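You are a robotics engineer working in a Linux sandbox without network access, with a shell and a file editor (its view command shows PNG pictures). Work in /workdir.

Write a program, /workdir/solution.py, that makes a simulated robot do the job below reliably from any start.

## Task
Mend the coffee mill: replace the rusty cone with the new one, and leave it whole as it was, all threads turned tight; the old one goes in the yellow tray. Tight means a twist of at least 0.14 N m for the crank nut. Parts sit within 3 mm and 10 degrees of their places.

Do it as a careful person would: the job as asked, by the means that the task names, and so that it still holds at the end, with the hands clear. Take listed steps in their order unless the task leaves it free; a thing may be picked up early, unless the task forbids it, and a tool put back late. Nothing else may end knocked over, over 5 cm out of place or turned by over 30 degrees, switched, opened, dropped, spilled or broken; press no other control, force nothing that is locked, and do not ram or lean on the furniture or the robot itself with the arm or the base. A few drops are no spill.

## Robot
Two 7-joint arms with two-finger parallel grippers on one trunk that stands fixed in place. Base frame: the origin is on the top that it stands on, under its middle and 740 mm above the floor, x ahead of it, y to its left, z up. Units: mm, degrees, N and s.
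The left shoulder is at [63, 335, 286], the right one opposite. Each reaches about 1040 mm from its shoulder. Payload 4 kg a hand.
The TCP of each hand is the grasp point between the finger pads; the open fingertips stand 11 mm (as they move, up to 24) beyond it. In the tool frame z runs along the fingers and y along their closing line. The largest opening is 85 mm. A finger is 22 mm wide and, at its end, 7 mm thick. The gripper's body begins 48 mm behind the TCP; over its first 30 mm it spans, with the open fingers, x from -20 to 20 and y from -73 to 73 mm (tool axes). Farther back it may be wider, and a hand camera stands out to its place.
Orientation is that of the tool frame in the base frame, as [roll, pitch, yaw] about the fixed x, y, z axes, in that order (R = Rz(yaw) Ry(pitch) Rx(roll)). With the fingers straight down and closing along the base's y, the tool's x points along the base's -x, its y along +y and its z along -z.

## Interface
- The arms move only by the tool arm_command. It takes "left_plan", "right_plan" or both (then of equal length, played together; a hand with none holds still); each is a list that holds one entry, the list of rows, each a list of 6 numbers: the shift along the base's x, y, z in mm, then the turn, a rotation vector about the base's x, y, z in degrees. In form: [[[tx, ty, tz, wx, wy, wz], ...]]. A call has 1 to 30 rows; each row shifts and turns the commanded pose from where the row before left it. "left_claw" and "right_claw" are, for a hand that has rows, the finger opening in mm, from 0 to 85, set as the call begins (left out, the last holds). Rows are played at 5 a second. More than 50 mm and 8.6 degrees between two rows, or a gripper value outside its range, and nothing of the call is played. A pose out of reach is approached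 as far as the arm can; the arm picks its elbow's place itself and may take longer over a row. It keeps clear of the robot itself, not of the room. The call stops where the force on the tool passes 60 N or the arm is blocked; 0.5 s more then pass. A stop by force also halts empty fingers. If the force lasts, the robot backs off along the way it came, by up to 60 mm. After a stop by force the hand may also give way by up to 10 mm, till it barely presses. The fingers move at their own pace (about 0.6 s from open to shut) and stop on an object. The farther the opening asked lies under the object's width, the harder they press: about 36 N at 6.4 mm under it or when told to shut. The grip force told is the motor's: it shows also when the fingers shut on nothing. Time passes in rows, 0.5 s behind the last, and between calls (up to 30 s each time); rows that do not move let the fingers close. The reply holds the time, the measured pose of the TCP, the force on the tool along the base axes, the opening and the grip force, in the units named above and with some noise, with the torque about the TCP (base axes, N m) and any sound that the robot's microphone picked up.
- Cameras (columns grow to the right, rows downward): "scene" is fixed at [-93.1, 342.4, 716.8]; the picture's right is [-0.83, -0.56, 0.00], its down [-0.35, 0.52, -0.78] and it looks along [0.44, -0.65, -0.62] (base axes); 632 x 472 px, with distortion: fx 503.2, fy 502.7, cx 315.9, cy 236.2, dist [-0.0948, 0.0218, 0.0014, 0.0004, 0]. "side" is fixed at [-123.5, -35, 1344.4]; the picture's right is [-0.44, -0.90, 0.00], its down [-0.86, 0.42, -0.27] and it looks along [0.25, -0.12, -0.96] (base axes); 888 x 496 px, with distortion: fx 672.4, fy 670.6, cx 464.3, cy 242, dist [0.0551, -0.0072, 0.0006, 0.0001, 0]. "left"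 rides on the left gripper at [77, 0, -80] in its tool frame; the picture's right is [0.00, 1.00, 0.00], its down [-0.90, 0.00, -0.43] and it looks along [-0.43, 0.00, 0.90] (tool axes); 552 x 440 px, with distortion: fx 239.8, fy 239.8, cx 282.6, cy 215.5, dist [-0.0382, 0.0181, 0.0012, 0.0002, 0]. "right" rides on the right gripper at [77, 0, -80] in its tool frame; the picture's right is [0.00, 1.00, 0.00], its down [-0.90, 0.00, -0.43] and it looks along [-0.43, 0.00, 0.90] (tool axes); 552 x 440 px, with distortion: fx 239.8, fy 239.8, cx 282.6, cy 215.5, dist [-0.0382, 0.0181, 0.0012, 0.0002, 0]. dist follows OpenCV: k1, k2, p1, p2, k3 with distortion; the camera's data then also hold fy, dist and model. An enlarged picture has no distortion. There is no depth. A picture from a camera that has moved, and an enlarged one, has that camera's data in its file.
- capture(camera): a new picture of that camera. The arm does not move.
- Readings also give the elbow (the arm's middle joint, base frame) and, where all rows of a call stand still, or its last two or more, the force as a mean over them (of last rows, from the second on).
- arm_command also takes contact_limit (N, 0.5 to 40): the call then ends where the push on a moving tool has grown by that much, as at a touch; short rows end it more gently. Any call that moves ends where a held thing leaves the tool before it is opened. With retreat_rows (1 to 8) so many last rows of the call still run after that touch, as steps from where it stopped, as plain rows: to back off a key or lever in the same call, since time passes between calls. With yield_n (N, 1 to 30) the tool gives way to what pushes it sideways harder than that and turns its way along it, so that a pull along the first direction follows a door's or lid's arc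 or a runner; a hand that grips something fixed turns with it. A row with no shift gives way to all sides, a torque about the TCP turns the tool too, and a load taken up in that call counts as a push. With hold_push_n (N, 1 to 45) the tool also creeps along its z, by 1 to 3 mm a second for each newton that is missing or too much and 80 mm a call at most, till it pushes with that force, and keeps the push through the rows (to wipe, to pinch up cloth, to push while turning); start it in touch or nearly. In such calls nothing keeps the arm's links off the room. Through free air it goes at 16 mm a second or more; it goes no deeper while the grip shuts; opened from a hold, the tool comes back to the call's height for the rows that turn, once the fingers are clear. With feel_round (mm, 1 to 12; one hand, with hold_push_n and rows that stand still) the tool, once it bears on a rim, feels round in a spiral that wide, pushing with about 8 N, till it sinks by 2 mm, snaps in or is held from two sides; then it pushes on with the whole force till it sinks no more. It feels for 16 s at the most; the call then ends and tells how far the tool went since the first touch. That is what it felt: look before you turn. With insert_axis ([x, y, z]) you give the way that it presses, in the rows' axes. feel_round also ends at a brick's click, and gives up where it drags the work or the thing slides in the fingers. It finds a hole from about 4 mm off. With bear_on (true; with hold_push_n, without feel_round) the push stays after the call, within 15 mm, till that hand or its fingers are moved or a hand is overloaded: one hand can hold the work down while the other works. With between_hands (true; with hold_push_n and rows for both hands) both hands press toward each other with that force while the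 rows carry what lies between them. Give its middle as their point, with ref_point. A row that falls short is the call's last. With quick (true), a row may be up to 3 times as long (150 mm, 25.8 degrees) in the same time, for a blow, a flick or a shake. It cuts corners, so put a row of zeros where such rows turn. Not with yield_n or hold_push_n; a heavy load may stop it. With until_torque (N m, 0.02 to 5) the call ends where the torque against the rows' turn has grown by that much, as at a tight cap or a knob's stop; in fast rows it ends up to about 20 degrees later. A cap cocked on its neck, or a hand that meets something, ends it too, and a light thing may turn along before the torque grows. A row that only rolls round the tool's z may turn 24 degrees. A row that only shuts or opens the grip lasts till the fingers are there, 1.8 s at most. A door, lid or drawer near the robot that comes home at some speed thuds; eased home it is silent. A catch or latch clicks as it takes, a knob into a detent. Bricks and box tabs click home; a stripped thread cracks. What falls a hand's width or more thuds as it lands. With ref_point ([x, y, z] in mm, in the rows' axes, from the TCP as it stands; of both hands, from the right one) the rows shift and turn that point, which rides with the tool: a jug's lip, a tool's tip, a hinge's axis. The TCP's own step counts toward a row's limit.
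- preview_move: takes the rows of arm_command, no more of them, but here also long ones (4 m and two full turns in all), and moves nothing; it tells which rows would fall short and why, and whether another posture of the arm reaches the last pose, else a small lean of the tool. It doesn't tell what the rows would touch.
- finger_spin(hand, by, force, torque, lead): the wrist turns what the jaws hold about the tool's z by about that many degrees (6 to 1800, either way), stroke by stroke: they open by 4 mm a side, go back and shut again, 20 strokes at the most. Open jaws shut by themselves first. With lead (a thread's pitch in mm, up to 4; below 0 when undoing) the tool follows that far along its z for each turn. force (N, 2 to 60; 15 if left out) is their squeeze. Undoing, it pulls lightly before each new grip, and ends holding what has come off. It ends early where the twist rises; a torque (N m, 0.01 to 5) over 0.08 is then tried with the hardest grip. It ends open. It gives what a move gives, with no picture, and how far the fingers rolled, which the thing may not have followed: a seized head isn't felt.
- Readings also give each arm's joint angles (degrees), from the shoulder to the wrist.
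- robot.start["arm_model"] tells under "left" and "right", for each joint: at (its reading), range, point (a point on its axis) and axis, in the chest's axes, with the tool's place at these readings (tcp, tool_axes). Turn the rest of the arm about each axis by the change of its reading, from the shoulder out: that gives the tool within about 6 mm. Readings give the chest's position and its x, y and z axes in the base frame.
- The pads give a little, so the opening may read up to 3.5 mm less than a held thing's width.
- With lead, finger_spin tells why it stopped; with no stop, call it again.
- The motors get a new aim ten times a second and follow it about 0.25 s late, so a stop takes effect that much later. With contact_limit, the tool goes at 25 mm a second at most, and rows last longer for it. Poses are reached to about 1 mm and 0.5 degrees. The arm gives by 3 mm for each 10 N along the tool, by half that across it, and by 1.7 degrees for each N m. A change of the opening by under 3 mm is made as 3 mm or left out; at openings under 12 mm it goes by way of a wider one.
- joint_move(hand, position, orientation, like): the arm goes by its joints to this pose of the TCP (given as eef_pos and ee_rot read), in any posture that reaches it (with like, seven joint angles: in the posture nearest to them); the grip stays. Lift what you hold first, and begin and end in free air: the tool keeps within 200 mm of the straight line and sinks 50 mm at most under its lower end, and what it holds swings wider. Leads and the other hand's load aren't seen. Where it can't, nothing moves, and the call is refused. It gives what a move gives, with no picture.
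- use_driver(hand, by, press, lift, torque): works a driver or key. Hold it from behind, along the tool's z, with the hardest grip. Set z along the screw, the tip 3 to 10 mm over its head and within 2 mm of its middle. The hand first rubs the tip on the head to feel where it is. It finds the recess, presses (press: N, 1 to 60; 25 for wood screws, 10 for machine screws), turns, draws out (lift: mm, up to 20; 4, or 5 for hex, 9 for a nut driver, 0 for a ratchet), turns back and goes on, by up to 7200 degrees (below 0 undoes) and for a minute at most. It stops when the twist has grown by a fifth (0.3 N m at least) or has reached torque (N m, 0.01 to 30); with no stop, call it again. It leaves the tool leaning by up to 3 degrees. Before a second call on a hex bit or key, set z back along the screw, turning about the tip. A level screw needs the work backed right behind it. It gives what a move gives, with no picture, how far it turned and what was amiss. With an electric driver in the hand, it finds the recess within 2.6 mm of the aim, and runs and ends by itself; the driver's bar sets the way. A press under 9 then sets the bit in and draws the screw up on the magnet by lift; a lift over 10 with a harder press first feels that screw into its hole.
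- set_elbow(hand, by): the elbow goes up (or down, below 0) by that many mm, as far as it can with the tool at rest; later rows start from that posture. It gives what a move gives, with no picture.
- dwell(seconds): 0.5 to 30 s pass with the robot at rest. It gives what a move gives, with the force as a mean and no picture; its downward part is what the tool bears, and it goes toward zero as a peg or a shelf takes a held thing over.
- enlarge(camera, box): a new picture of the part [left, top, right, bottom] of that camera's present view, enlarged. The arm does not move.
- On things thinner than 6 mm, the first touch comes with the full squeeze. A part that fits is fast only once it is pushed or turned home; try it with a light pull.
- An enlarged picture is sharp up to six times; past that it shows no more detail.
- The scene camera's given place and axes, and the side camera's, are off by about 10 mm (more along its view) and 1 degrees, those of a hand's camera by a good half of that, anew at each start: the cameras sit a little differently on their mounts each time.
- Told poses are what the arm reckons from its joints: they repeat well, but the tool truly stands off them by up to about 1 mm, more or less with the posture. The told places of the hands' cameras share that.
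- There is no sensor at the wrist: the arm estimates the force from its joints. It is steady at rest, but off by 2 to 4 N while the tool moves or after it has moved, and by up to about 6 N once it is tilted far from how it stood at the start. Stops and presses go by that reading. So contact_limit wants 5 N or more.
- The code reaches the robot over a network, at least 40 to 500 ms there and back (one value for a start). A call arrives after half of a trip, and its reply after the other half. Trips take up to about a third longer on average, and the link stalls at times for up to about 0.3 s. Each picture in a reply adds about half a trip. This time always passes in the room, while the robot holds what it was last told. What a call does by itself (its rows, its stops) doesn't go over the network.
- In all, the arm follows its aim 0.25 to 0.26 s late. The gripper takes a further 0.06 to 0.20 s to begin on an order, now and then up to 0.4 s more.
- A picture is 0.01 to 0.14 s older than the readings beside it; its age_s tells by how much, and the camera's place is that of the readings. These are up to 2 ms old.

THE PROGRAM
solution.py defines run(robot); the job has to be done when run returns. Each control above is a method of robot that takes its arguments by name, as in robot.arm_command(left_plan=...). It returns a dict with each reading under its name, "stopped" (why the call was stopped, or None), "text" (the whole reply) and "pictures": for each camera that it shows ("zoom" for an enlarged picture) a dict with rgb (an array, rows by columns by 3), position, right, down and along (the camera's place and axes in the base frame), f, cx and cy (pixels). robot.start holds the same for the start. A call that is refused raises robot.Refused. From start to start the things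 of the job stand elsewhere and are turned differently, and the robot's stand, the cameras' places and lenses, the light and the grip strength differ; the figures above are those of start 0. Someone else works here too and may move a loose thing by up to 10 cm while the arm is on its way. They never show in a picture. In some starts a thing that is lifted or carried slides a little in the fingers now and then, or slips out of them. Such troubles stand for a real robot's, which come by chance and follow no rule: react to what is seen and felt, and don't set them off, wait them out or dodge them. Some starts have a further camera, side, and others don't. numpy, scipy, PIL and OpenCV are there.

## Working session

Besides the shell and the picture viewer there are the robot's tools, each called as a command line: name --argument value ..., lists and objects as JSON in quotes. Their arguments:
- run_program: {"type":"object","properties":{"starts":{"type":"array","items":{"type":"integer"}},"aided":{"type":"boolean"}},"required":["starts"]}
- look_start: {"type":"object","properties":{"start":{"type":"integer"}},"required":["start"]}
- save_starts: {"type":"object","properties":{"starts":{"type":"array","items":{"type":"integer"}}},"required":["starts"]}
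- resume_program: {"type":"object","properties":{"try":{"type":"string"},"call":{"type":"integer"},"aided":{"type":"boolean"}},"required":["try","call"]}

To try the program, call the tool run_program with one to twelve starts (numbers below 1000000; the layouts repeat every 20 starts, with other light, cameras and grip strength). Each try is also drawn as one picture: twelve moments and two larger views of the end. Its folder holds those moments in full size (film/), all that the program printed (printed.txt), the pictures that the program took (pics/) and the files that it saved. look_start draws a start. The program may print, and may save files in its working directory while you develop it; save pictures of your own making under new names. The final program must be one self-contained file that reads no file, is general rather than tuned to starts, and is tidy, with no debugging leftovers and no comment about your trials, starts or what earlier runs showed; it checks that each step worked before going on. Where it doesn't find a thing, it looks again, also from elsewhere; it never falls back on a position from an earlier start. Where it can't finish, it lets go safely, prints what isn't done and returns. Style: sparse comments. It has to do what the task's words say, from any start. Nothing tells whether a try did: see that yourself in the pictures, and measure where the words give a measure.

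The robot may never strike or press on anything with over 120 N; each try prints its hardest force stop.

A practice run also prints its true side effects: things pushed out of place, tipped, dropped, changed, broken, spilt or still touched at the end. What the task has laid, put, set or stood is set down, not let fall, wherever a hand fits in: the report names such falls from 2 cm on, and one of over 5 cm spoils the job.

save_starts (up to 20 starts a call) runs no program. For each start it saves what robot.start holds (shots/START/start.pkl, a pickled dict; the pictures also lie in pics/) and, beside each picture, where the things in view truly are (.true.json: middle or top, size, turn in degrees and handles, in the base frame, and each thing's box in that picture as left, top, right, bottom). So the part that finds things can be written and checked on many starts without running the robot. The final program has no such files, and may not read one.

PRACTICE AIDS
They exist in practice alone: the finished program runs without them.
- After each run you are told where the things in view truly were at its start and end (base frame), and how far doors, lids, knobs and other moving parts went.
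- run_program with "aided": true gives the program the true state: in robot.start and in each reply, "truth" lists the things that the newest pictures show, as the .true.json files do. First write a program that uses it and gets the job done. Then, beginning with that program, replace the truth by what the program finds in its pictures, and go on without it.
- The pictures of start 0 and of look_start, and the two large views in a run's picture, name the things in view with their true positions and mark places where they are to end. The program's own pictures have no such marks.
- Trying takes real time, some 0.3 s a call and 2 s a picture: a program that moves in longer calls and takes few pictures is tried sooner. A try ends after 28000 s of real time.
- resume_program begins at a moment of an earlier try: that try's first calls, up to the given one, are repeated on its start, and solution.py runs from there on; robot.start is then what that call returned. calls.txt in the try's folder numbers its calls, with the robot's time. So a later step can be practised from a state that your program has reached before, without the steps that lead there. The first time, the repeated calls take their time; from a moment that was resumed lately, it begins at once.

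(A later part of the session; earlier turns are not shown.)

```bash
cd /workdir; cat src/c_vision.py src/c_wfind.py
```

```text
# ---------------------------------------------------------------- fitting shapes to pictures

class View:
    """An undistorted picture, the pose of its camera, and what is known to stand in the way."""

    def __init__(self, picture, pose, screens=(), white=0.0):
        self.rgb = np.ascontiguousarray(picture["rgb"])
        self.pose, self.screens, self.white = pose, list(screens), white
        self.f, self.centre = picture["f"], np.array([picture["cx"], picture["cy"]])
        self.size = np.array(self.rgb.shape[1::-1])
        r, g, b = np.moveaxis(np.log(cv2.GaussianBlur(self.rgb.astype(np.float32), (0, 0), 0.8) + 12), 2, 0)
        self.layers = np.dstack([(r + g + b) / 3, 0.8 * (r - g), 0.6 * (g - b)])
        steps = np.linalg.norm(self.layers[:, 2:] - self.layers[:, :-2], axis=2) / 2
        self.faint = 0.008 + 3 * float(np.median(steps))
        self.fields = {}

    @property
    def eye(self):
        return self.pose[:3, 3]

    def project(self, points):
        local = (points - self.eye) @ self.pose[:3, :3]
        return local[..., :2] / np.maximum(local[..., 2:], 1.0) * self.f + self.centre

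    def covers(self, pixels, border=2):
        return ((pixels >= border) & (pixels <= self.size - 1 - border)).all(-1)

    def ray(self, pixels):
        flat = (np.asarray(pixels, float) - self.centre) / self.f
        return np.concatenate([flat, np.ones_like(flat[..., :1])], -1) @ self.pose[:3, :3].T

    def on_level(self, pixels, z):
        ray = self.ray(pixels)
        return self.eye + ray * ((z - self.eye[2]) / np.minimum(ray[..., 2:], -1e-3))

    def scale(self, point):
        """Pixels for each mm at that point."""
        return self.f / max((point - self.eye) @ self.pose[:3, 2], 20.0)

    def pick(self, image, points):
        """The image's values at these points, and zero outside it."""
        pixels = self.project(points).round().astype(int)
        inside = pixels.clip(0, self.size - 1)
        return image[inside[..., 1], inside[..., 0]] * self.covers(pixels, 0)

    def coloured(self, thing):
        return cv2.inRange(self.layers, *(thing.colour + self.white)) > 0

    def stencil(self, pieces, grow=0):
        """The pixels that these convex sets of points cover."""
        image = np.zeros(self.rgb.shape[:2], np.uint8)
        for points in pieces:
            cv2.fillConvexPoly(image, cv2.convexHull(self.project(points).clip(-2e4, 2e4).round().astype(np.int32)), 1)
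        return cv2.dilate(image, np.ones((2 * grow + 1,) * 2, np.uint8)) > 0

    def screened(self, points, screens=(), margin=0.6):
        hidden = np.zeros(len(points), bool)
        for shape, T in [*self.screens, *screens]:
            back = inverse(T)
            hidden |= shape.hides(apply(back, points), apply(back, self.eye), margin)
        return hidden

    def edges(self, shape, T, screens=(), spacing=5.0, border=3):
        """Edge points of the shape that this view should show: place, direction, pixel, normal."""
        eye, middle = apply(inverse(T), self.eye), apply(T, shape.middle)
        if not self.covers(self.project(middle), border - 1.5 * shape.radius * self.scale(middle)):
            return np.zeros((0, 3)), np.zeros((0, 2)), np.zeros((0, 2))
        step = max(spacing / self.scale(middle), 0.3)
        local, along, edge, part = shape.outline(eye, step)
        points = apply(T, local)
        pixels = self.project(points)
        keep = np.flatnonzero(self.covers(pixels, border))
        keep = keep[~shape.hides(local[keep], eye)]
        keep = keep[~self.screened(points[keep], screens)]
        run = self.project(apply(T, local[keep] + 0.1 * along[keep])) - pixels[keep]
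        return local[keep], pixels[keep], unit(run)[:, ::-1] * [1, -1]

    def field(self, blur):
        """The picture's edges as vectors at twice their angle, spread over `blur` pixels."""
        if 0 not in self.fields:
            gx, gy = (cv2.Sobel(self.layers, cv2.CV_32F, i, 1 - i) / 8 for i in (1, 0))
            doubled = np.dstack([(gx * gx - gy * gy).sum(2), 2 * (gx * gy).sum(2)])
            power = np.linalg.norm(doubled, axis=2)
            angle = np.arctan2(doubled[..., 1], doubled[..., 0]) / 2
            v, u = np.indices(power.shape, dtype=np.float32)
            ahead, behind = (cv2.remap(power, u + k * np.cos(angle), v + k * np.sin(angle), cv2.INTER_LINEAR)
                             for k in SIDES)
            self.fields[0] = doubled * (((power >= ahead) & (power >= behind)) / (power + self.faint ** 2))[..., None]
        blur = 1.4 ** round(np.log(max(blur, 1.0)) / np.log(1.4))
        if blur not in self.fields:
            soft = cv2.GaussianBlur(self.fields[0], (0, 0), blur) * 2.5 * blur
            soft[[0, -1]], soft[:, [0, -1]] = 0, 0
            self.fields[blur] = soft / np.maximum(np.linalg.norm(soft, axis=2, keepdims=True), 1)
        return self.fields[blur]

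    def profiles(self, pixels, normals, offsets):
        """Contrast across each edge point, at evenly spaced offsets along its normal."""
        gap = offsets[1] - offsets[0]
        reach = np.r_[offsets[0] - gap, offsets, offsets[-1] + gap]
        total = 0
        for side in (-1.5, 0, 1.5):
            start = pixels + side * normals[:, ::-1] * [1, -1]
            at = (start[:, None] + reach[:, None] * normals[:, None]).astype(np.float32)
            total = total + cv2.remap(self.layers, at, None, cv2.INTER_LINEAR, borderMode=cv2.BORDER_REPLICATE)
        return np.linalg.norm(total[:, 2:] - total[:, :-2], axis=2) / (6 * gap)

    def peaks(self, pixels, normals, reach):
        """Where edges cross each normal, and how clear (0 to 1) each is."""
        offsets = np.arange(-np.ceil(reach) - 1, np.ceil(reach) + 1.5)
        contrast = self.profiles(pixels, normals, offsets)
        before, here, after = contrast[:, :-2], contrast[:, 1:-1], contrast[:, 2:]
        fine = 0.5 * (before - after) / np.minimum(before - 2 * here + after, -1e-9)
        clear = here ** 2 / (here ** 2 + self.faint ** 2) * (0.6 + 0.4 * here / (here + 0.1))
        return offsets[1:-1] + fine.clip(-0.5, 0.5), clear * ((here >= before) & (here > after))


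def nudge(T, step, pivot):
    """T after a shift and a turn about the pivot, both in the axes of the frame `pivot`."""
    return pivot @ frame(step[:3], turn(step[3:])) @ inverse(pivot) @ T


def slopes(view, points, normals, pivot):
    """How far each edge point moves along its normal for each of nudge's six numbers."""
    R = view.pose[:3, :3]
    local = (points - view.eye) @ R
    depth = local[:, 2:]
    push = np.c_[normals, -(normals * local[:, :2]).sum(1, keepdims=True) / depth] * view.f / depth
    push = push @ R.T @ pivot[:3, :3]
    return np.c_[push, np.cross(apply(inverse(pivot), points), push) * np.pi / 180]


def attraction(at, clear, offset, width):
    """The mean place of the edges near each offset, and how much to trust it."""
    pull = clear * np.exp(-0.5 * ((at - offset[:, None]) / width) ** 2)
    total = pull.sum(1)
    return (pull * at).sum(1) / (total + 1e-9), total / (total + 0.25)


def agreement(views, shape, T, screens=(), slack=0.35):
    """The share of the shape's edges that the pictures bear out, and their length in mm."""
    hits, length = [np.zeros(0)], 0.0
    for view in views:
        local, pixels, normals = view.edges(shape, T, screens)
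        if len(local):
            scale = view.scale(apply(T, shape.middle))
            width = max(0.9, slack * scale)
            at, clear = view.peaks(pixels, normals, 2 * width)
            hits.append((clear * np.exp(-0.5 * (at / width) ** 2)).max(1))
            length = max(length, len(local) * max(5.0 / scale, 0.3))
    hits = np.concatenate(hits)
    return (float(hits.sum() / (len(hits) + 3)), length)


def scan(view, shape, T, shifts, blur, screens=()):
    """How well the shape's edges meet the picture's when T is moved by each shift; `blur` is in mm."""
    scale = view.scale(apply(T, shape.middle))
    local, _, normals = view.edges(shape, T, screens, spacing=max(2.0, blur * scale), border=-60)
    doubled = np.c_[normals[:, 0] ** 2 - normals[:, 1] ** 2, 2 * normals[:, 0] * normals[:, 1]]
    pixels = view.project(apply(T, local) + shifts[:, None]).round().clip(0, view.size - 1).astype(int)
    whole = len(shape.outline(apply(inverse(T), view.eye), max(2.0 / scale, blur))[0])
    found = view.field(blur * scale)[pixels[..., 1], pixels[..., 0]]
    return np.einsum("nmk,mk->n", found, doubled) / max(len(local), 0.4 * whole)


def adjust(sights, T, spread, reach, axes=np.eye(3), pivot=(0, 0, 0), mount_spread=(0,) * 6):
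    """Refine T, and the camera's place on its mount, from (view, shape, screens, fixed pose or None) sights."""
    spread = np.maximum(np.r_[spread, mount_spread].astype(float), 1e-4)
    moved, mount = np.zeros(12), np.eye(4)
    for stage_reach in (reach, min(reach / 2.5, 1.5), 0.5):
        found = []
        for view, shape, screens, fixed in sights:
            pose = T if fixed is None else fixed
            local, pixels, normals = view.edges(shape, pose, screens)
            if len(local):
                wide = np.clip(stage_reach * view.scale(apply(pose, shape.middle)), 2.0, 45.0)
                found.append((view, fixed, local, pixels, normals, wide, *view.peaks(pixels, normals, 1.6 * wide)))
        for narrow in (0.7, 0.7, 0.55, 0.45, 0.35, 0.3, 0.25, 0.25):
            about = frame(apply(T, pivot), axes[:3, :3])
            stiffness, force = np.diag(spread ** -2), -moved * spread ** -2
            for view, fixed, local, pixels, normals, wide, at, clear in found:
                points = apply(T if fixed is None else fixed, local)
                offset = ((view.project(points) - pixels) * normals).sum(1)
                width = max(wide * narrow, 0.8)
                goal, trust = attraction(at, clear, offset, width)
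                J = np.c_[slopes(view, points, normals, about) * (fixed is None),
                          -slopes(view, points, normals, view.pose)]
                weight = 0.15 * trust / width ** 2
                stiffness += (J.T * weight) @ J
                force += J.T @ (weight * (goal - offset))
            step = np.linalg.solve(stiffness, force)
            T, moved = nudge(T, step[:6], about), moved + step
            if any(mount_spread):
                change = frame(step[6:9], turn(step[9:]))
                mount = mount @ change
                for view in {sight[0] for sight in sights}:
                    view.pose = view.pose @ change
    return T, mount


def fit(views, shape, T, spread, reach=3.0, screens=(), axes=np.eye(3), pivot=(0, 0, 0)):
    """Refine T. `spread` is how far each of its six numbers is expected to be off, in `axes`."""
    return adjust([(view, shape, screens, None) for view in views], T, spread, reach, axes, pivot)[0]


def stitch(tiles, whole, zoom=2):
    """One sharp picture from enlarged parts of a view, each brought to the exposure of the whole."""
    size = tuple(zoom * np.array(whole["rgb"].shape[1::-1]))
    f, cx, cy = zoom * whole["f"], zoom * whole["cx"], zoom * whole["cy"]
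    rgb = None
    for tile in [whole, *tiles]:
        k = f / tile["f"]
        warp = np.array([[k, 0, cx - k * tile["cx"]], [0, k, cy - k * tile["cy"]]])
        laid = cv2.warpAffine(np.dstack([tile["rgb"], np.ones_like(tile["rgb"][..., 0])]).astype(np.float32), warp, size)
        if rgb is None:
            rgb = laid[..., :3]
        inside = laid[..., 3] > 0.99
        rgb[inside] = laid[inside, :3] * np.median((rgb[inside] + 1) / (laid[inside, :3] + 1))
    return {"rgb": rgb.clip(0, 255).astype(np.uint8), "f": f, "cx": cx, "cy": cy}


def colour_share(view, thing, T, screens=()):
    points = apply(T, thing.tinted)
    shown = view.covers(view.project(points)) & ~view.screened(points, screens)
    return (view.pick(view.coloured(thing), points[shown]).sum() + 0.5) / (shown.sum() + 1)


def spot(view, thing, cells, rests, blur, bare, screens=(), count=4):
    """The likeliest poses of a thing that rests, in one of the given ways, on one of the cells amid bare table."""
    mask = view.coloured(thing)
    middles = cells + Z * thing.shape.middle[2]
    away = view.pick(cv2.distanceTransform(np.uint8(~mask), cv2.DIST_L2, 3) + 1e-3, middles)
    cells, found = cells[(away > 0) & (away < 1.5 * thing.shape.radius * view.scale(middles.mean(0)))], []
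    for rest in rests:
        kept = cells[view.pick(mask, apply(rest, thing.tinted) + cells[:, None]).mean(1) > 0.45]
        patches = np.floor(kept[:, :2] / 70) @ [1000, 1]
        for patch in np.unique(patches):
            places = kept[patches == patch]
            middle = places.mean(0)
            score = scan(view, thing.shape, shifted(rest, middle), places - middle, blur, screens)
            T = shifted(rest, places[score.argmax()])
            around = ring(1.3 * thing.shape.radius + 8, 0, *apply(T, thing.shape.middle)[:2])
            found.append((score.max() * (0.5 + min(view.pick(bare, around).mean(), 0.5)), T))
    best = []
    for _, T in sorted(found, key=lambda item: -item[0]):
        if len(best) < count and not any(thing.alike(T, other) for other in best):
            best.append(T)
    return best


# ---------------------------------------------------------------- finding a part that lies any way up

RANDOM = np.random.default_rng(1)


@lru_cache(maxsize=None)
def sketches(shape):
    """For each direction of the compass, points of the edges that show from there, and their directions."""
    drawn = []
    for eye in shape.middle + 250 * COMPASS.data:
        points, along, _, _ = shape.outline(eye, shape.radius / 16)
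        shown = np.flatnonzero(~shape.hides(points, eye))
        shown = shown[np.linspace(0, len(shown) - 1, 64).astype(int)]
        drawn.append([points[shown], along[shown]])
    return np.array(drawn)


class Sight:
    """A view, made ready for rating many poses of a part that lies among known things."""

    def __init__(self, view, part, known, hidden, explained):
        self.view, self.part = view, part
        self.mask = (view.coloured(part) & ~bare_table(view, hidden) & ~hidden) * np.where(explained, 0.4, 1)
        pixels = grid(*(np.arange(1, n, 3) for n in view.size[::-1]))[:, ::-1]
        rays = view.ray(pixels)
        depth = view.eye[2] / np.maximum(-rays[:, 2], 0.05)
        for shape, T in known:
            on = np.flatnonzero(view.pick(view.stencil([apply(T, shape.bulk)]), view.eye + 100 * rays))
            depth[on] = np.minimum(depth[on], shape.first_hit(apply(inverse(T), view.eye), rays[on] @ T[:3, :3]))
        self.depth = cv2.resize(depth.reshape(-1, len(range(1, view.size[0], 3))), view.size, interpolation=0) * ~hidden

    def look_up(self, points):
        """The pixel of each point, and whether it is in plain view."""
        pixels = self.view.project(points).round().astype(int)
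        u, v = np.moveaxis(pixels.clip(0, self.view.size - 1), -1, 0)
        return (v, u), self.view.covers(pixels) & ((points - self.view.eye) @ self.view.pose[:3, 2] < self.depth[v, u] + 3)

    def tint(self, poses):
        at, shown = self.look_up(swept(poses, self.part.tinted))
        return ((self.mask[at] * shown).sum(1) + 0.3) / (shown.sum(1) + 1)

    def rate(self, poses, blur):
        """How well the picture bears out each pose; `blur` is in mm."""
        view, shape, scores = self.view, self.part.shape, []
        field = view.field(blur * view.scale(poses[:, :3, 3].mean(0)))
        for some in np.array_split(poses, len(poses) // 2000 + 1):
            eyes = np.einsum("nji,nj->ni", some[:, :3, :3], view.eye - some[:, :3, 3]) - shape.middle
            points, along = np.moveaxis(sketches(shape)[COMPASS.query(unit(eyes))[1]], 1, 0)
            world = swept(some, points)
            du, dv = np.moveaxis(unit(view.project(swept(some, points + along)) - view.project(world)), -1, 0)
            at, shown = self.look_up(world)
            met = (field[at] * np.stack([dv * dv - du * du, -2 * du * dv], -1)).sum(-1)
            edges = (met * shown).sum(1) / (0.6 * shown.sum(1) + 0.4 * shown.shape[1])
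            scores.append(edges * np.minimum(0.2 + self.tint(some), 0.9))
        return np.concatenate(scores)

    def guesses(self, room, centre, n=150000):
        """Poses that put the part on pixels of its colour: at rest on the table, or any way up before a known thing."""
        part, view = self.part, self.view
        v, u = np.indices(self.mask.shape).reshape(2, -1)
        rays, depth = view.ray(np.c_[u, v]), self.depth[v, u]
        points = view.eye + rays * depth[:, None]
        weight = self.mask[v, u] ** 2 * np.where(room.height[room.index(points)] > 15, 0.1, 1)
        weight = weight / (1 + (np.linalg.norm((points - centre)[:, :2], axis=1) / 140) ** 4) + 1e-9
        chosen = RANDOM.choice(len(weight), n, p=weight / weight.sum())
        rays, depth = rays[chosen], depth[chosen] - RANDOM.uniform(4, 45, n)
        poses = np.array(part.rests)[RANDOM.integers(len(part.rests), size=n)]
        poses[:, :3, :3] = turn(Z * RANDOM.uniform(0, 360, (n, 1))) @ poses[:, :3, :3]
        odd = RANDOM.random(n) < 0.5
        poses[odd, :3, :3] = turn(RANDOM.normal(size=(odd.sum(), 3)) * (110 if part.round else 25)) @ poses[odd, :3, :3]
        anchors = swept(poses, part.tinted[RANDOM.integers(len(part.tinted), size=(n, 1))])[:, 0]
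        depth[~odd] = ((anchors[:, 2] - view.eye[2]) / rays[:, 2])[~odd]
        poses[:, :3, 3] += view.eye + rays * depth[:, None] - anchors
        return poses[self.tint(poses) > 0.35]


class Hunt:
    """The sights of one part that lies somewhere in the room."""

    def __init__(self, part, room, known):
        self.part, self.room, self.known = part, room, known
        self.sights, self.seeds = [], np.zeros((0, 4, 4))

    def rate(self, poses, blur):
        """How well the sights bear out each pose, and less where the part cannot lie."""
        points = swept(poses, self.part.points[::len(self.part.points) // 24])
        sunk = (clearance(points, self.known, 0) < -2).mean(1)
        taken = (self.room.height[self.room.index(points)] > 15).mean(1)
        chance = np.exp(-5 * sunk - 0.4 * taken) * np.where(poses[:, 2, 2] > 0.95, 1, 0.94)
        return np.mean([sight.rate(poses, blur) for sight in self.sights], 0) * chance

    def distinct(self, poses, scores, count):
        """The best poses, leaving out those that are nearly the same as a better one."""
        poses = poses[np.argsort(-scores)[:3000]]
        marks = swept(poses, self.part.shape.middle + np.array([-12 * Z, 12 * Z, (0 if self.part.round else 30) * X]))
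        left, kept = np.ones(len(poses), bool), []
        while left.any() and len(kept) < count:
            kept.append(left.argmax())
            left &= np.linalg.norm(marks - marks[kept[-1]], axis=2).max(1) > 6
        return poses[kept]

    def climb(self, seeds, spreads, n=60):
        """Improve each seed by trying poses near it, within ever smaller spreads in mm."""
        middle, extent = self.part.tinted.mean(0), np.ptp(self.part.hull, axis=0)
        for spread in spreads:
            poses = np.repeat(seeds, n, 0)
            size = spread * RANDOM.uniform(0.2, 1, (len(poses), 1)) * (np.arange(len(poses)) % n > 0)[:, None]
            steps = RANDOM.normal(size=(3, len(poses), 3)) * size
            anchors = swept(poses, middle[None])[:, 0]
            anchors += 0.6 * steps[0] + 1.5 * steps[1][:, :1] * unit(anchors - self.sights[-1].view.eye)
            poses[:, :3, :3] = poses[:, :3, :3] @ turn(steps[2] * 200 / np.sqrt(extent @ extent - extent ** 2))
            poses[:, :3, 3] = anchors - poses[:, :3, :3] @ middle
            poses[:, 2, 3] -= swept(poses, self.part.hull)[..., 2].min(1).clip(max=0)
            scores = self.rate(poses, max(0.5 * spread, 0.5)).reshape(-1, n)
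            seeds = poses.reshape(-1, n, 4, 4)[np.arange(len(seeds)), scores.argmax(1)]
        return self.distinct(seeds, scores.max(1), len(seeds))

    def add(self, sight, centre, hints):
        """Take in one more sight. Gives how well two sights bear out the likeliest pose, and that pose."""
        self.sights.append(sight)
        guesses = np.vstack([sight.guesses(self.room, centre), self.seeds, hints])
        seeds = [self.climb(self.distinct(guesses, self.rate(guesses, blur), 40), blur * np.array([2, 2, 1.5, 1.5]))[:10]
                 for blur in ((0.9, 1.6) if self.part.round else (1.4, 2.5))]
        self.seeds = self.climb(np.vstack(seeds), (2, 1.5, 1.5, 1, 1))
        views, shape = [sight.view for sight in self.sights], self.part.shape
        fits = np.array([fit(views, shape, T, (2, 2, 2, 5, 5, 5), 1.5, self.known, pivot=shape.middle)
                         for T in self.seeds[:5]])
        shares = np.array([[agreement([view], shape, T, self.known)[0] for T in fits] for view in views])
        shares = np.sort([np.zeros(len(fits)), *shares], 0)[-2]
        scores = self.rate(fits, 0.75)
        best = np.argmax(shares + scores)
        return shares[best] + scores[best] * (len(views) > 1), fits[best]
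```

```bash
cd /workdir; cat src/d_room.py src/d_sgrasp.py src/e_arm.py
```

```text
# ---------------------------------------------------------------- free space

HOME = 275.0  # an arm swings freely with its wrist this near to its base


def table_colour(view):
    plain = cv2.blur(np.linalg.norm(view.layers - cv2.blur(view.layers, (7, 7)), axis=2), (7, 7)) < view.faint / 2
    points = grid(np.arange(120, 420, 5), np.arange(-250, 250, 5), [0])
    u, v = view.project(points[view.pick(plain, points)]).round().astype(int).T
    return np.median(view.layers[v, u], 0)


def bare_table(view, hidden):
    """The pixels that show nothing but the table top."""
    zoom = max(view.f / 240, 1.0)
    soft = cv2.GaussianBlur(view.layers, (0, 0), 0.8 * zoom) - view.white
    gx, gy = (cv2.Sobel(soft, cv2.CV_32F, i, 1 - i) * zoom / 8 for i in (1, 0))
    plain = (np.sqrt((gx * gx + gy * gy).sum(2)) < 0.03) & (np.hypot(soft[..., 1], soft[..., 2]) < 0.045)
    plain &= (np.abs(soft[..., 0]) < 0.9) & ~hidden
    labels, _ = ndimage.label(ndimage.binary_opening(plain, iterations=round(2 * zoom)))
    areas = np.bincount(labels.ravel())
    areas[0] = 0
    return (areas > 0.25 * areas.max())[labels]


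class Room:
    """For each cell of the table, a height above which the pictures have shown it to be free."""
    STEP, LEVELS, UNSEEN = 6.0, (0, 15, 30, 50, 75, 100, 140, 200), 290.0
    CORNER, CELLS = np.array([-240.0, -780.0]), (190, 260)

    def __init__(self, homes):
        self.cells = grid(*(c + self.STEP * np.arange(n) for c, n in zip(self.CORNER, self.CELLS)), [0])
        self.height = np.full(self.CELLS, self.UNSEEN)
        self.home = np.any([self.disc(centre, HOME + 110) for centre in homes], 0)
        self.update()

    def disc(self, centre, radius):
        return np.linalg.norm(self.cells[:, :2] - centre[:2], axis=1).reshape(self.CELLS) < radius

    def update(self):
        self.tall, self.wide = (ndimage.grey_dilation(self.height, size=size) for size in (2, 7))
        indoors = np.zeros(self.CELLS, np.uint8)
        cv2.fillConvexPoly(indoors, cv2.convexHull(cv2.findNonZero(np.uint8(self.home | (self.height == 0)))), 1)
        self.outside = ndimage.distance_transform_edt(indoors == 0) * self.STEP

    def carve(self, view, free):
        for z in self.LEVELS:
            seen = view.pick(free, self.cells + Z * z).reshape(self.CELLS)
            self.height[seen] = np.minimum(self.height[seen], z)
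        self.update()

    def block(self, centre, radius, height):
        inside = self.disc(centre, radius)
        self.height[inside] = np.maximum(self.height[inside], height)
        self.update()

    def index(self, points):
        cell = ((points[..., :2] - self.CORNER) / self.STEP).round().astype(int).clip(0, np.subtract(self.CELLS, 1))
        return cell[..., 0], cell[..., 1]

    def skyline(self, known):
        """The heights, with those of the known things."""
        height = np.zeros(self.CELLS, np.float32)
        for points in sorted((p for item in known for p in pieces(*item)), key=lambda p: p[:, 2].max()):
            cv2.fillConvexPoly(height, cv2.convexHull(np.int32(np.c_[self.index(points)[::-1]])), points[:, 2].max())
        return np.maximum(height, self.height)

    def gaps(self, known):
        """How far each cell lies from anything but bare table."""
        return ndimage.distance_transform_edt(self.skyline(known) <= 0) * self.STEP

    def arch(self, poses, points, known, margin):
        """The poses, raised in one arch just so far that the points clear everything by the margin."""
        roof = ndimage.grey_dilation(self.skyline(known), size=2 * round(margin / self.STEP) + 1).clip(20) + margin
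        world = swept(poses, points)
        z = poses[:, 2, 3] + (roof[self.index(world)] - world[..., 2]).max(1).clip(0)
        arched = poses.copy()
        arched[:, 2, 3] = np.minimum(np.maximum.accumulate(z), np.maximum.accumulate(z[::-1])[::-1])
        return arched

    def trespass(self, poses, points):
        """For each pose, how far the points go out to where a wall may be."""
        return self.outside[self.index(swept(poses, points))].max(1)

    def crowding(self, poses, points):
        """For each pose, a cost for the points that come into or near space not known to be free."""
        world = swept(poses, points)
        cell, z = self.index(world), world[..., 2]
        touch = (z < self.tall[cell] - 0.5).sum(1)
        near = ((z < self.wide[cell] + 10) & (self.wide[cell] > 0)).sum(1)
        return 12 * (touch > 0) + 4 * touch + np.sqrt(near) + 2 * self.outside[cell].max(1)


# ---------------------------------------------------------------- grasps

INFEASIBLE, STEEPEST = 1000.0, np.cos(np.radians(62))

# `way` is the tool's pose and `middle` the point between the pads, both in the part's frame.
Grasp = namedtuple("Grasp", "way middle width opening plain")


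def plain_grasp(part, yaw):
    middle, half, axis, _ = PINCHES[part.shape][0]
    width = 2 * half[axis]
    return Grasp(backed(tool(middle, yaw), fingertip(width) - 7), np.array(middle), width, round(width + 15), True)


def squeeze(poses, points, known):
    """For each pose, a cost for how near the points come to the table and to the known things."""
    world = swept(poses, points)
    gap = clearance(world, known, 10).min(1)
    return np.where((gap < 0.7) | (world[..., 2].min(1) < 1.1), INFEASIBLE, (10 - gap) ** 2 / 9)


@lru_cache(maxsize=None)
def families(part):
    """All grasps of a part. Those of a family differ only in where the pads lie: (kind, grasp, ways, costs)."""
    found, offsets = [], grid((0, -4, 4, -8, 8, -11, 11), [0], (7, 5.5, 4, 2.5, 1, -1.5, 10))
    for number, (middle, half, axis, demerit) in enumerate(PINCHES[part.shape]):
        width, tip = 2 * half[axis], fingertip(2 * half[axis])
        patch = grid(*[np.linspace(-h, h, 7) if i != axis else [0] for i, h in enumerate(half)])
        for tilt in range(0, 360, 10):
            R = turn((90 * Z, 0 * Z, 90 * X)[axis]) @ tool(middle, 0, tilt)[:3, :3]
            ways = np.array([frame(middle + R @ (offset - Z * tip), R) for offset in offsets])
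            x, _, z = np.moveaxis(patch @ R - offsets[:, None], 2, 0)
            bite = np.minimum(11 - np.abs(x), -z).max(1)
            clash = clearance(swept(ways, finger_points(round(width + 3), 3)), [(part.shape, np.eye(4))], 1).min(1) < 0.3
            costs = demerit + np.abs(offsets[:, 0]) / 3 + np.abs(offsets[:, 2] - 7) / 2 + 1.5 * (7 - bite).clip(0)
            fine = (bite > 2.8) & ~clash
            grasp = Grasp(ways[0], np.array(middle), width, 0, number == tilt == 0)
            turned = [standing(yaw=a) @ ways for a in range(0, 360, 15)] if part.round else [ways, ways @ standing(yaw=180)]
            found += [((number, tilt, 0 if part.round else i), grasp, each[fine], costs[fine])
                      for i, each in enumerate(turned) if fine.any()]
    return found


def loose_grasps(part, known):
    """The best grasp of each family for a part that lies among the known things: (cost, kind, grasp)."""
    found = []
    for kind, grasp, ways, costs in families(part):
        if (part.pose @ ways[0])[2, 2] < -STEEPEST:
            openings = round(grasp.width + 15), round(grasp.width + 8)
            total = np.array([costs + 2 * i + squeeze(part.pose @ ways, finger_points(opening, 7), known)
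                              for i, opening in enumerate(openings)])
            i, j = np.unravel_index(total.argmin(), total.shape)
            if total[i, j] < INFEASIBLE:
                grasp = grasp._replace(way=ways[j], opening=openings[i], plain=grasp.plain and costs[j] < 1.6)
                found.append((total[i, j], kind, grasp))
    return found


@lru_cache(maxsize=None)
def outcomes(part):
    """For each direction of the compass that may point down: the weight's height at rest, and a cost for the lean."""
    leans = np.degrees(np.arccos((part.ends @ part.ends[-1]).clip(-1, 1)))
    costs = 30 * (leans > 10) + leans / 3
    return (((part.hull - part.weight) @ part.ends.T).max(0),
            np.array([costs[near].mean() for near in COMPASS.query_ball_point(COMPASS.data, 0.2)]))


def release(part, grasp, care):
    """The best pose over a level top in which to let go, and its cost. `care` weighs how upright the part ends."""
    held, opening = inverse(grasp.way), round(grasp.width + 8)
    downs = np.vstack([-(held @ inverse(part.rest))[:3, 2], COMPASS.data[COMPASS.data[:, 2] > STEEPEST]])
    level = np.max([(apply(held, part.hull) @ downs.T).max(0), (finger_points(opening, 7) @ downs.T).max(0) + 1.2,
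                    (palm_points(opening, 40) @ downs.T).max(0) + 12], 0)
    own = downs @ held[:3, :3]
    height, outcome = (each[COMPASS.query(own)[1]] for each in outcomes(part))
    fall = level - downs @ apply(held, part.weight) - height
    cost = np.degrees(np.arccos(downs[:, 2].clip(-1, 1))) / 8 + fall + (fall - 12).clip(0) ** 2 + care * outcome
    cost += np.r_[INFEASIBLE * (downs[0, 2] < STEEPEST), np.full(len(downs) - 1, 8)]
    i = cost.argmin()
    T = part.lying(own[i])
    T[2, 3] = level[i] - downs[i] @ held[:3, 3]
    return cost[i], shifted(T, -apply(T, part.shape.middle) * [1, 1, 0])


# ---------------------------------------------------------------- the arms

WRIST, UPPER_ARM, FOREARM = 309.5, 420.8, 314.4


class Hindered(Exception):
    """A step did not go as planned, and may be tried again."""


class Dropped(Exception):
    """A part has left the fingers; the arguments are the arm and the part."""


class Unfinished(Exception):
    """The job cannot go on."""


class Beyond(Unfinished):
    """A thing is out of sight or out of the fingers' reach."""


def rows_of(poses):
    return np.array([np.r_[B[:3, 3] - A[:3, 3], rotvec(B @ inverse(A))] for A, B in zip(poses, poses[1:])])


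def paced(poses, pace=45.0):
    """One pose for each row along these poses, at most `pace` mm apart, with a gentle start and end."""
    rows = rows_of(poses)
    effort = np.max([np.linalg.norm(rows[:, :3], axis=1) / pace, np.linalg.norm(rows[:, 3:], axis=1) / 8.4], 0)
    marks = np.r_[0, np.cumsum(effort + 1e-6)]
    n = int(1.58 * marks[-1]) + 1
    at = np.interp(marks[-1] * (1 - np.cos(np.arange(1, n) * np.pi / n)) / 2, marks, np.arange(len(marks)))
    steps = [(poses[int(i)], rows[int(i)] * (i % 1)) for i in at]
    return [frame(T[:3, 3] + step[:3], turn(step[3:]) @ T[:3, :3]) for T, step in steps] + [poses[-1]]


class Arm:
    def __init__(self, robot, readings, name):
        self.robot, self.readings, self.name = robot, readings, name
        joints = robot.start["arm_model"][name]["point"]
        self.shoulder = np.add(readings["chest position"], (*joints[0][:2], joints[1][2]))
        self.side = np.sign(self.shoulder[1])
        self.lens = robot.start["pictures"][name]
        self.mount, self.white, self.pad_sights = CAMERA, 0.0, []
        self.aim = self.pose
        self.part = self.grasp = self.held = None

    def read(self, what):
        return np.array(self.readings[f"{self.name}_{what}"], float)

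    @property
    def pose(self):
        return frame(self.read("eef_pos"), Rotation.from_euler("xyz", self.read("ee_rot"), degrees=True).as_matrix())

    @property
    def opening(self):
        return float(self.read("grip_width"))

    def call(self, control, **arguments):
        reply = getattr(self.robot, control)(**arguments)
        self.readings.update({key: value for key, value in reply.items() if key != "pictures"})
        if "hand" in arguments:
            self.aim = self.pose
        return reply

    # moving

    def play(self, poses, claw=None, **options):
        """Follow the poses, one to a row. Tells why the arm stopped short, if it did."""
        if claw is not None:
            options[f"{self.name}_claw"] = float(claw)
        for i in range(0, len(poses), 30):
            chunk = poses[i:i + 30]
            reply = self.call("arm_command", **{f"{self.name}_plan": [rows_of([self.aim, *chunk]).tolist()]}, **options)
            stop = reply["stopped"] or ("out of reach" if "out of reach" in reply["text"] else None)
            self.aim = self.pose if stop or "hold_push_n" in options else chunk[-1]
            if self.part and (self.opening < self.grasp.width - 6 or "left the tool" in (stop or "")):
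                part, self.part = self.part, None
                part.pose = self.pose @ self.held
                raise Dropped(self, part)
            if stop:
                return stop
        return None

    def follow(self, poses, claw=None, **options):
        stop = self.play(poses, claw, **options)
        if stop:
            raise Hindered(f"the {self.name} arm stopped: {stop}")

    def line(self, goal, pace=45.0, claw=None):
        self.follow(paced([self.aim, goal], pace), claw)

    def settle(self, goal):
        """Go to the goal as exactly as the arm's steps of a millimetre allow."""
        self.line(goal)
        for _ in range(2):
            error = (goal - self.pose)[:3, 3]
            if np.abs(error).max() > 0.7:
                self.aim = shifted(goal, -error.round())
                self.follow([goal])

    def feel(self, goal, limit, **options):
        """Go slowly towards the goal. Tells whether something was in the way."""
        n = int(apart(self.aim, goal) / 4) + 1
        step = (goal[:3, 3] - self.aim[:3, 3]) / n
        poses = [frame(self.aim[:3, 3] + i * step, goal[:3, :3]) for i in range(1, n + 1)]
        return self.play(poses, contact_limit=limit, **options) is not None

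    def grip(self, opening):
        self.play([self.aim], opening)

    def release(self, opening):
        self.part = None
        self.grip(opening)

    def polar(self, T):
        """A pose as the wrist's distance and bearing, the TCP's height, and the tool's lean and roll."""
        wrist = apply(T, (0, 0, -WRIST)) - self.shoulder
        R = turn(-Z * bearing(wrist)) @ T[:3, :3]
        tip = between(-Z, R[:, 2])
        return np.array([np.hypot(*wrist[:2]), bearing(wrist), T[2, 3], *tip[:2], bearing((turn(-tip) @ R)[:, 0])])

    def from_polar(self, out, azimuth, z, tip_x, tip_y, roll):
        R = turn(Z * azimuth) @ turn((tip_x, tip_y, 0)) @ tool((0, 0, 0), roll)[:3, :3]
        return frame((*(self.shoulder + out * heading(azimuth) + WRIST * R[:, 2])[:2], z), R)

    def swing(self, A, B, bulge=0.0):
        """A way round the arm's own base, on which the wrist keeps clear of the end of its roll."""
        a, b = self.polar(A), self.polar(B)
        if abs(a[5]) > 130 and a[5] * self.read("joint angles")[6] * self.side > 0:
            a[5] -= 360 * np.sign(a[5])
        n = int((apart(A, B) + 2 * abs(bulge) + 2 * np.abs(b - a)[[1, 3, 4, 5]].sum()) / 12) + 2
        return np.array([self.from_polar(*(a + t * (b - a) + np.eye(6)[0] * bulge * np.sin(np.pi * t)))
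                         for t in np.linspace(0, 1, n)])

    def reaches(self, poses):
        marks = [self.aim, *poses[::-1][::len(poses) // 25 + 1][::-1]]
        return "every row is in reach" in self.robot.preview_move(**{f"{self.name}_plan": [rows_of(marks).tolist()]})["text"]

    def raise_elbow(self):
        wrist, elbow = apply(self.pose, (0, 0, -WRIST)) - self.shoulder, self.read("elbow") - self.shoulder
        if abs(elbow @ heading(bearing(wrist) + 90)) > 120:
            self.call("set_elbow", hand=self.name, by=200)

    def strain(self, poses):
        """How hard each pose is for the arm: 0 in the middle of its range, 1 at its ends."""
        def angle(a, b):
            return np.degrees(np.arccos(np.clip((unit(a) * unit(b)).sum(-1), -1, 1)))

        along = poses[:, :3, 2]
        wrist = poses[:, :3, 3] - WRIST * along - self.shoulder
        out, far = np.linalg.norm(wrist[:, :2], axis=1), np.linalg.norm(wrist, axis=1)
        pitch = np.arctan2(wrist[:, 2], out) - np.arccos(np.clip(
            (far ** 2 + FOREARM ** 2 - UPPER_ARM ** 2) / (2 * far * FOREARM), -1, 1))
        outward = unit(wrist * [1, 1, 0])
        forearm = outward * np.cos(pitch)[:, None] + Z * np.sin(pitch)[:, None]
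        hinge, bend = np.cross(forearm, along), angle(forearm, along)
        return np.max([(far - 480) / 235, (440 - far) / 175, (340 - out) / 130, (bend - 70) / 42, (60 - bend) / 45,
                       angle(hinge, np.cross(Z, outward)) / 70, angle(hinge, -poses[:, :3, 1]) / 122], 0)

    def links(self):
        joints = [self.shoulder * [1, 1, 0], self.shoulder, self.read("elbow"), apply(self.pose, (0, 0, -WRIST)),
                  apply(self.pose, (0, 0, -60))]
        ball = lathe([(38, -45), (60, 0), (38, 45)], n=8)
        return [np.vstack([ball + a, ball + b]) for a, b in zip(joints, joints[1:])]

    # looking

    def enlarge(self, box):
        return self.robot.enlarge(camera=self.name, box=[int(round(b)) for b in box])["pictures"]["zoom"]

    def closeup(self, points, margin):
        """An enlarged picture of these points of the tool's frame, with a margin in mm."""
        local = apply(inverse(self.mount), points)
        depth = np.maximum(local[:, 2:], 20)
        pixels = local[:, :2] / depth * self.lens["f"] + [self.lens["cx"], self.lens["cy"]]
        size = np.array(self.lens["rgb"].shape[1::-1])
        low, high = pixels.min(0).clip(0, size), pixels.max(0).clip(0, size)
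        half = np.clip((((high - low) / 2 + margin * self.lens["f"] / depth.mean()) / size).max(), 1 / 11, 0.5) * size
        middle = ((low + high) / 2).clip(half, size - half)
        return self.enlarge([*(middle - half), *(middle + half)])

    def view(self, picture):
        return View(picture, self.pose @ self.mount, [(gripper(round(self.opening)), self.pose)], self.white)

    def see(self, points, margin=8.0):
        return self.view(self.closeup(apply(inverse(self.pose), points), margin))

    def see_all(self, sharp=False):
        height, width = self.lens["rgb"].shape[:2]
        picture = self.enlarge([0, 0, width, height])
        if sharp:
            corners = grid([0, width / 2], [0, 0.4 * height])
            picture = stitch([self.enlarge([u, v, u + width / 2, v + height / 2]) for u, v in corners], picture)
        return self.view(picture)

    def calibrate(self):
        """Find the camera's place on the hand from the look of the finger pads."""
        self.grip(85)
        shape = pads(self.opening)
        self.mount = CAMERA
        view = View(self.closeup(np.vstack(shape.pieces[0]), 14), CAMERA)
        shifts = grid(span(13, 1.5), span(13, 1.5), span(24, 3))
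        self.mount = CAMERA @ frame(shifts[scan(view, shape, np.eye(4), -shifts @ CAMERA[:3, :3].T, 1.2).argmax()])
        sights = [(View(self.closeup(plate, 7), self.mount), shape, (), np.eye(4)) for plate in shape.pieces[0]]
        self.grip(30)
        shape = pads(self.opening)
        sights.append((View(self.closeup(np.vstack(shape.pieces[0]), 7), self.mount), shape, (), np.eye(4)))
        self.grip(85)
        self.mount = self.mount @ adjust(sights, np.eye(4), (0,) * 6, 2.5, mount_spread=(3, 3, 5, 0.5, 0.5, 0.5))[1]
        self.pad_sights = sights
        return np.mean([agreement([view], shape, np.eye(4))[0] for view, shape, _, _ in sights]) > 0.42
```

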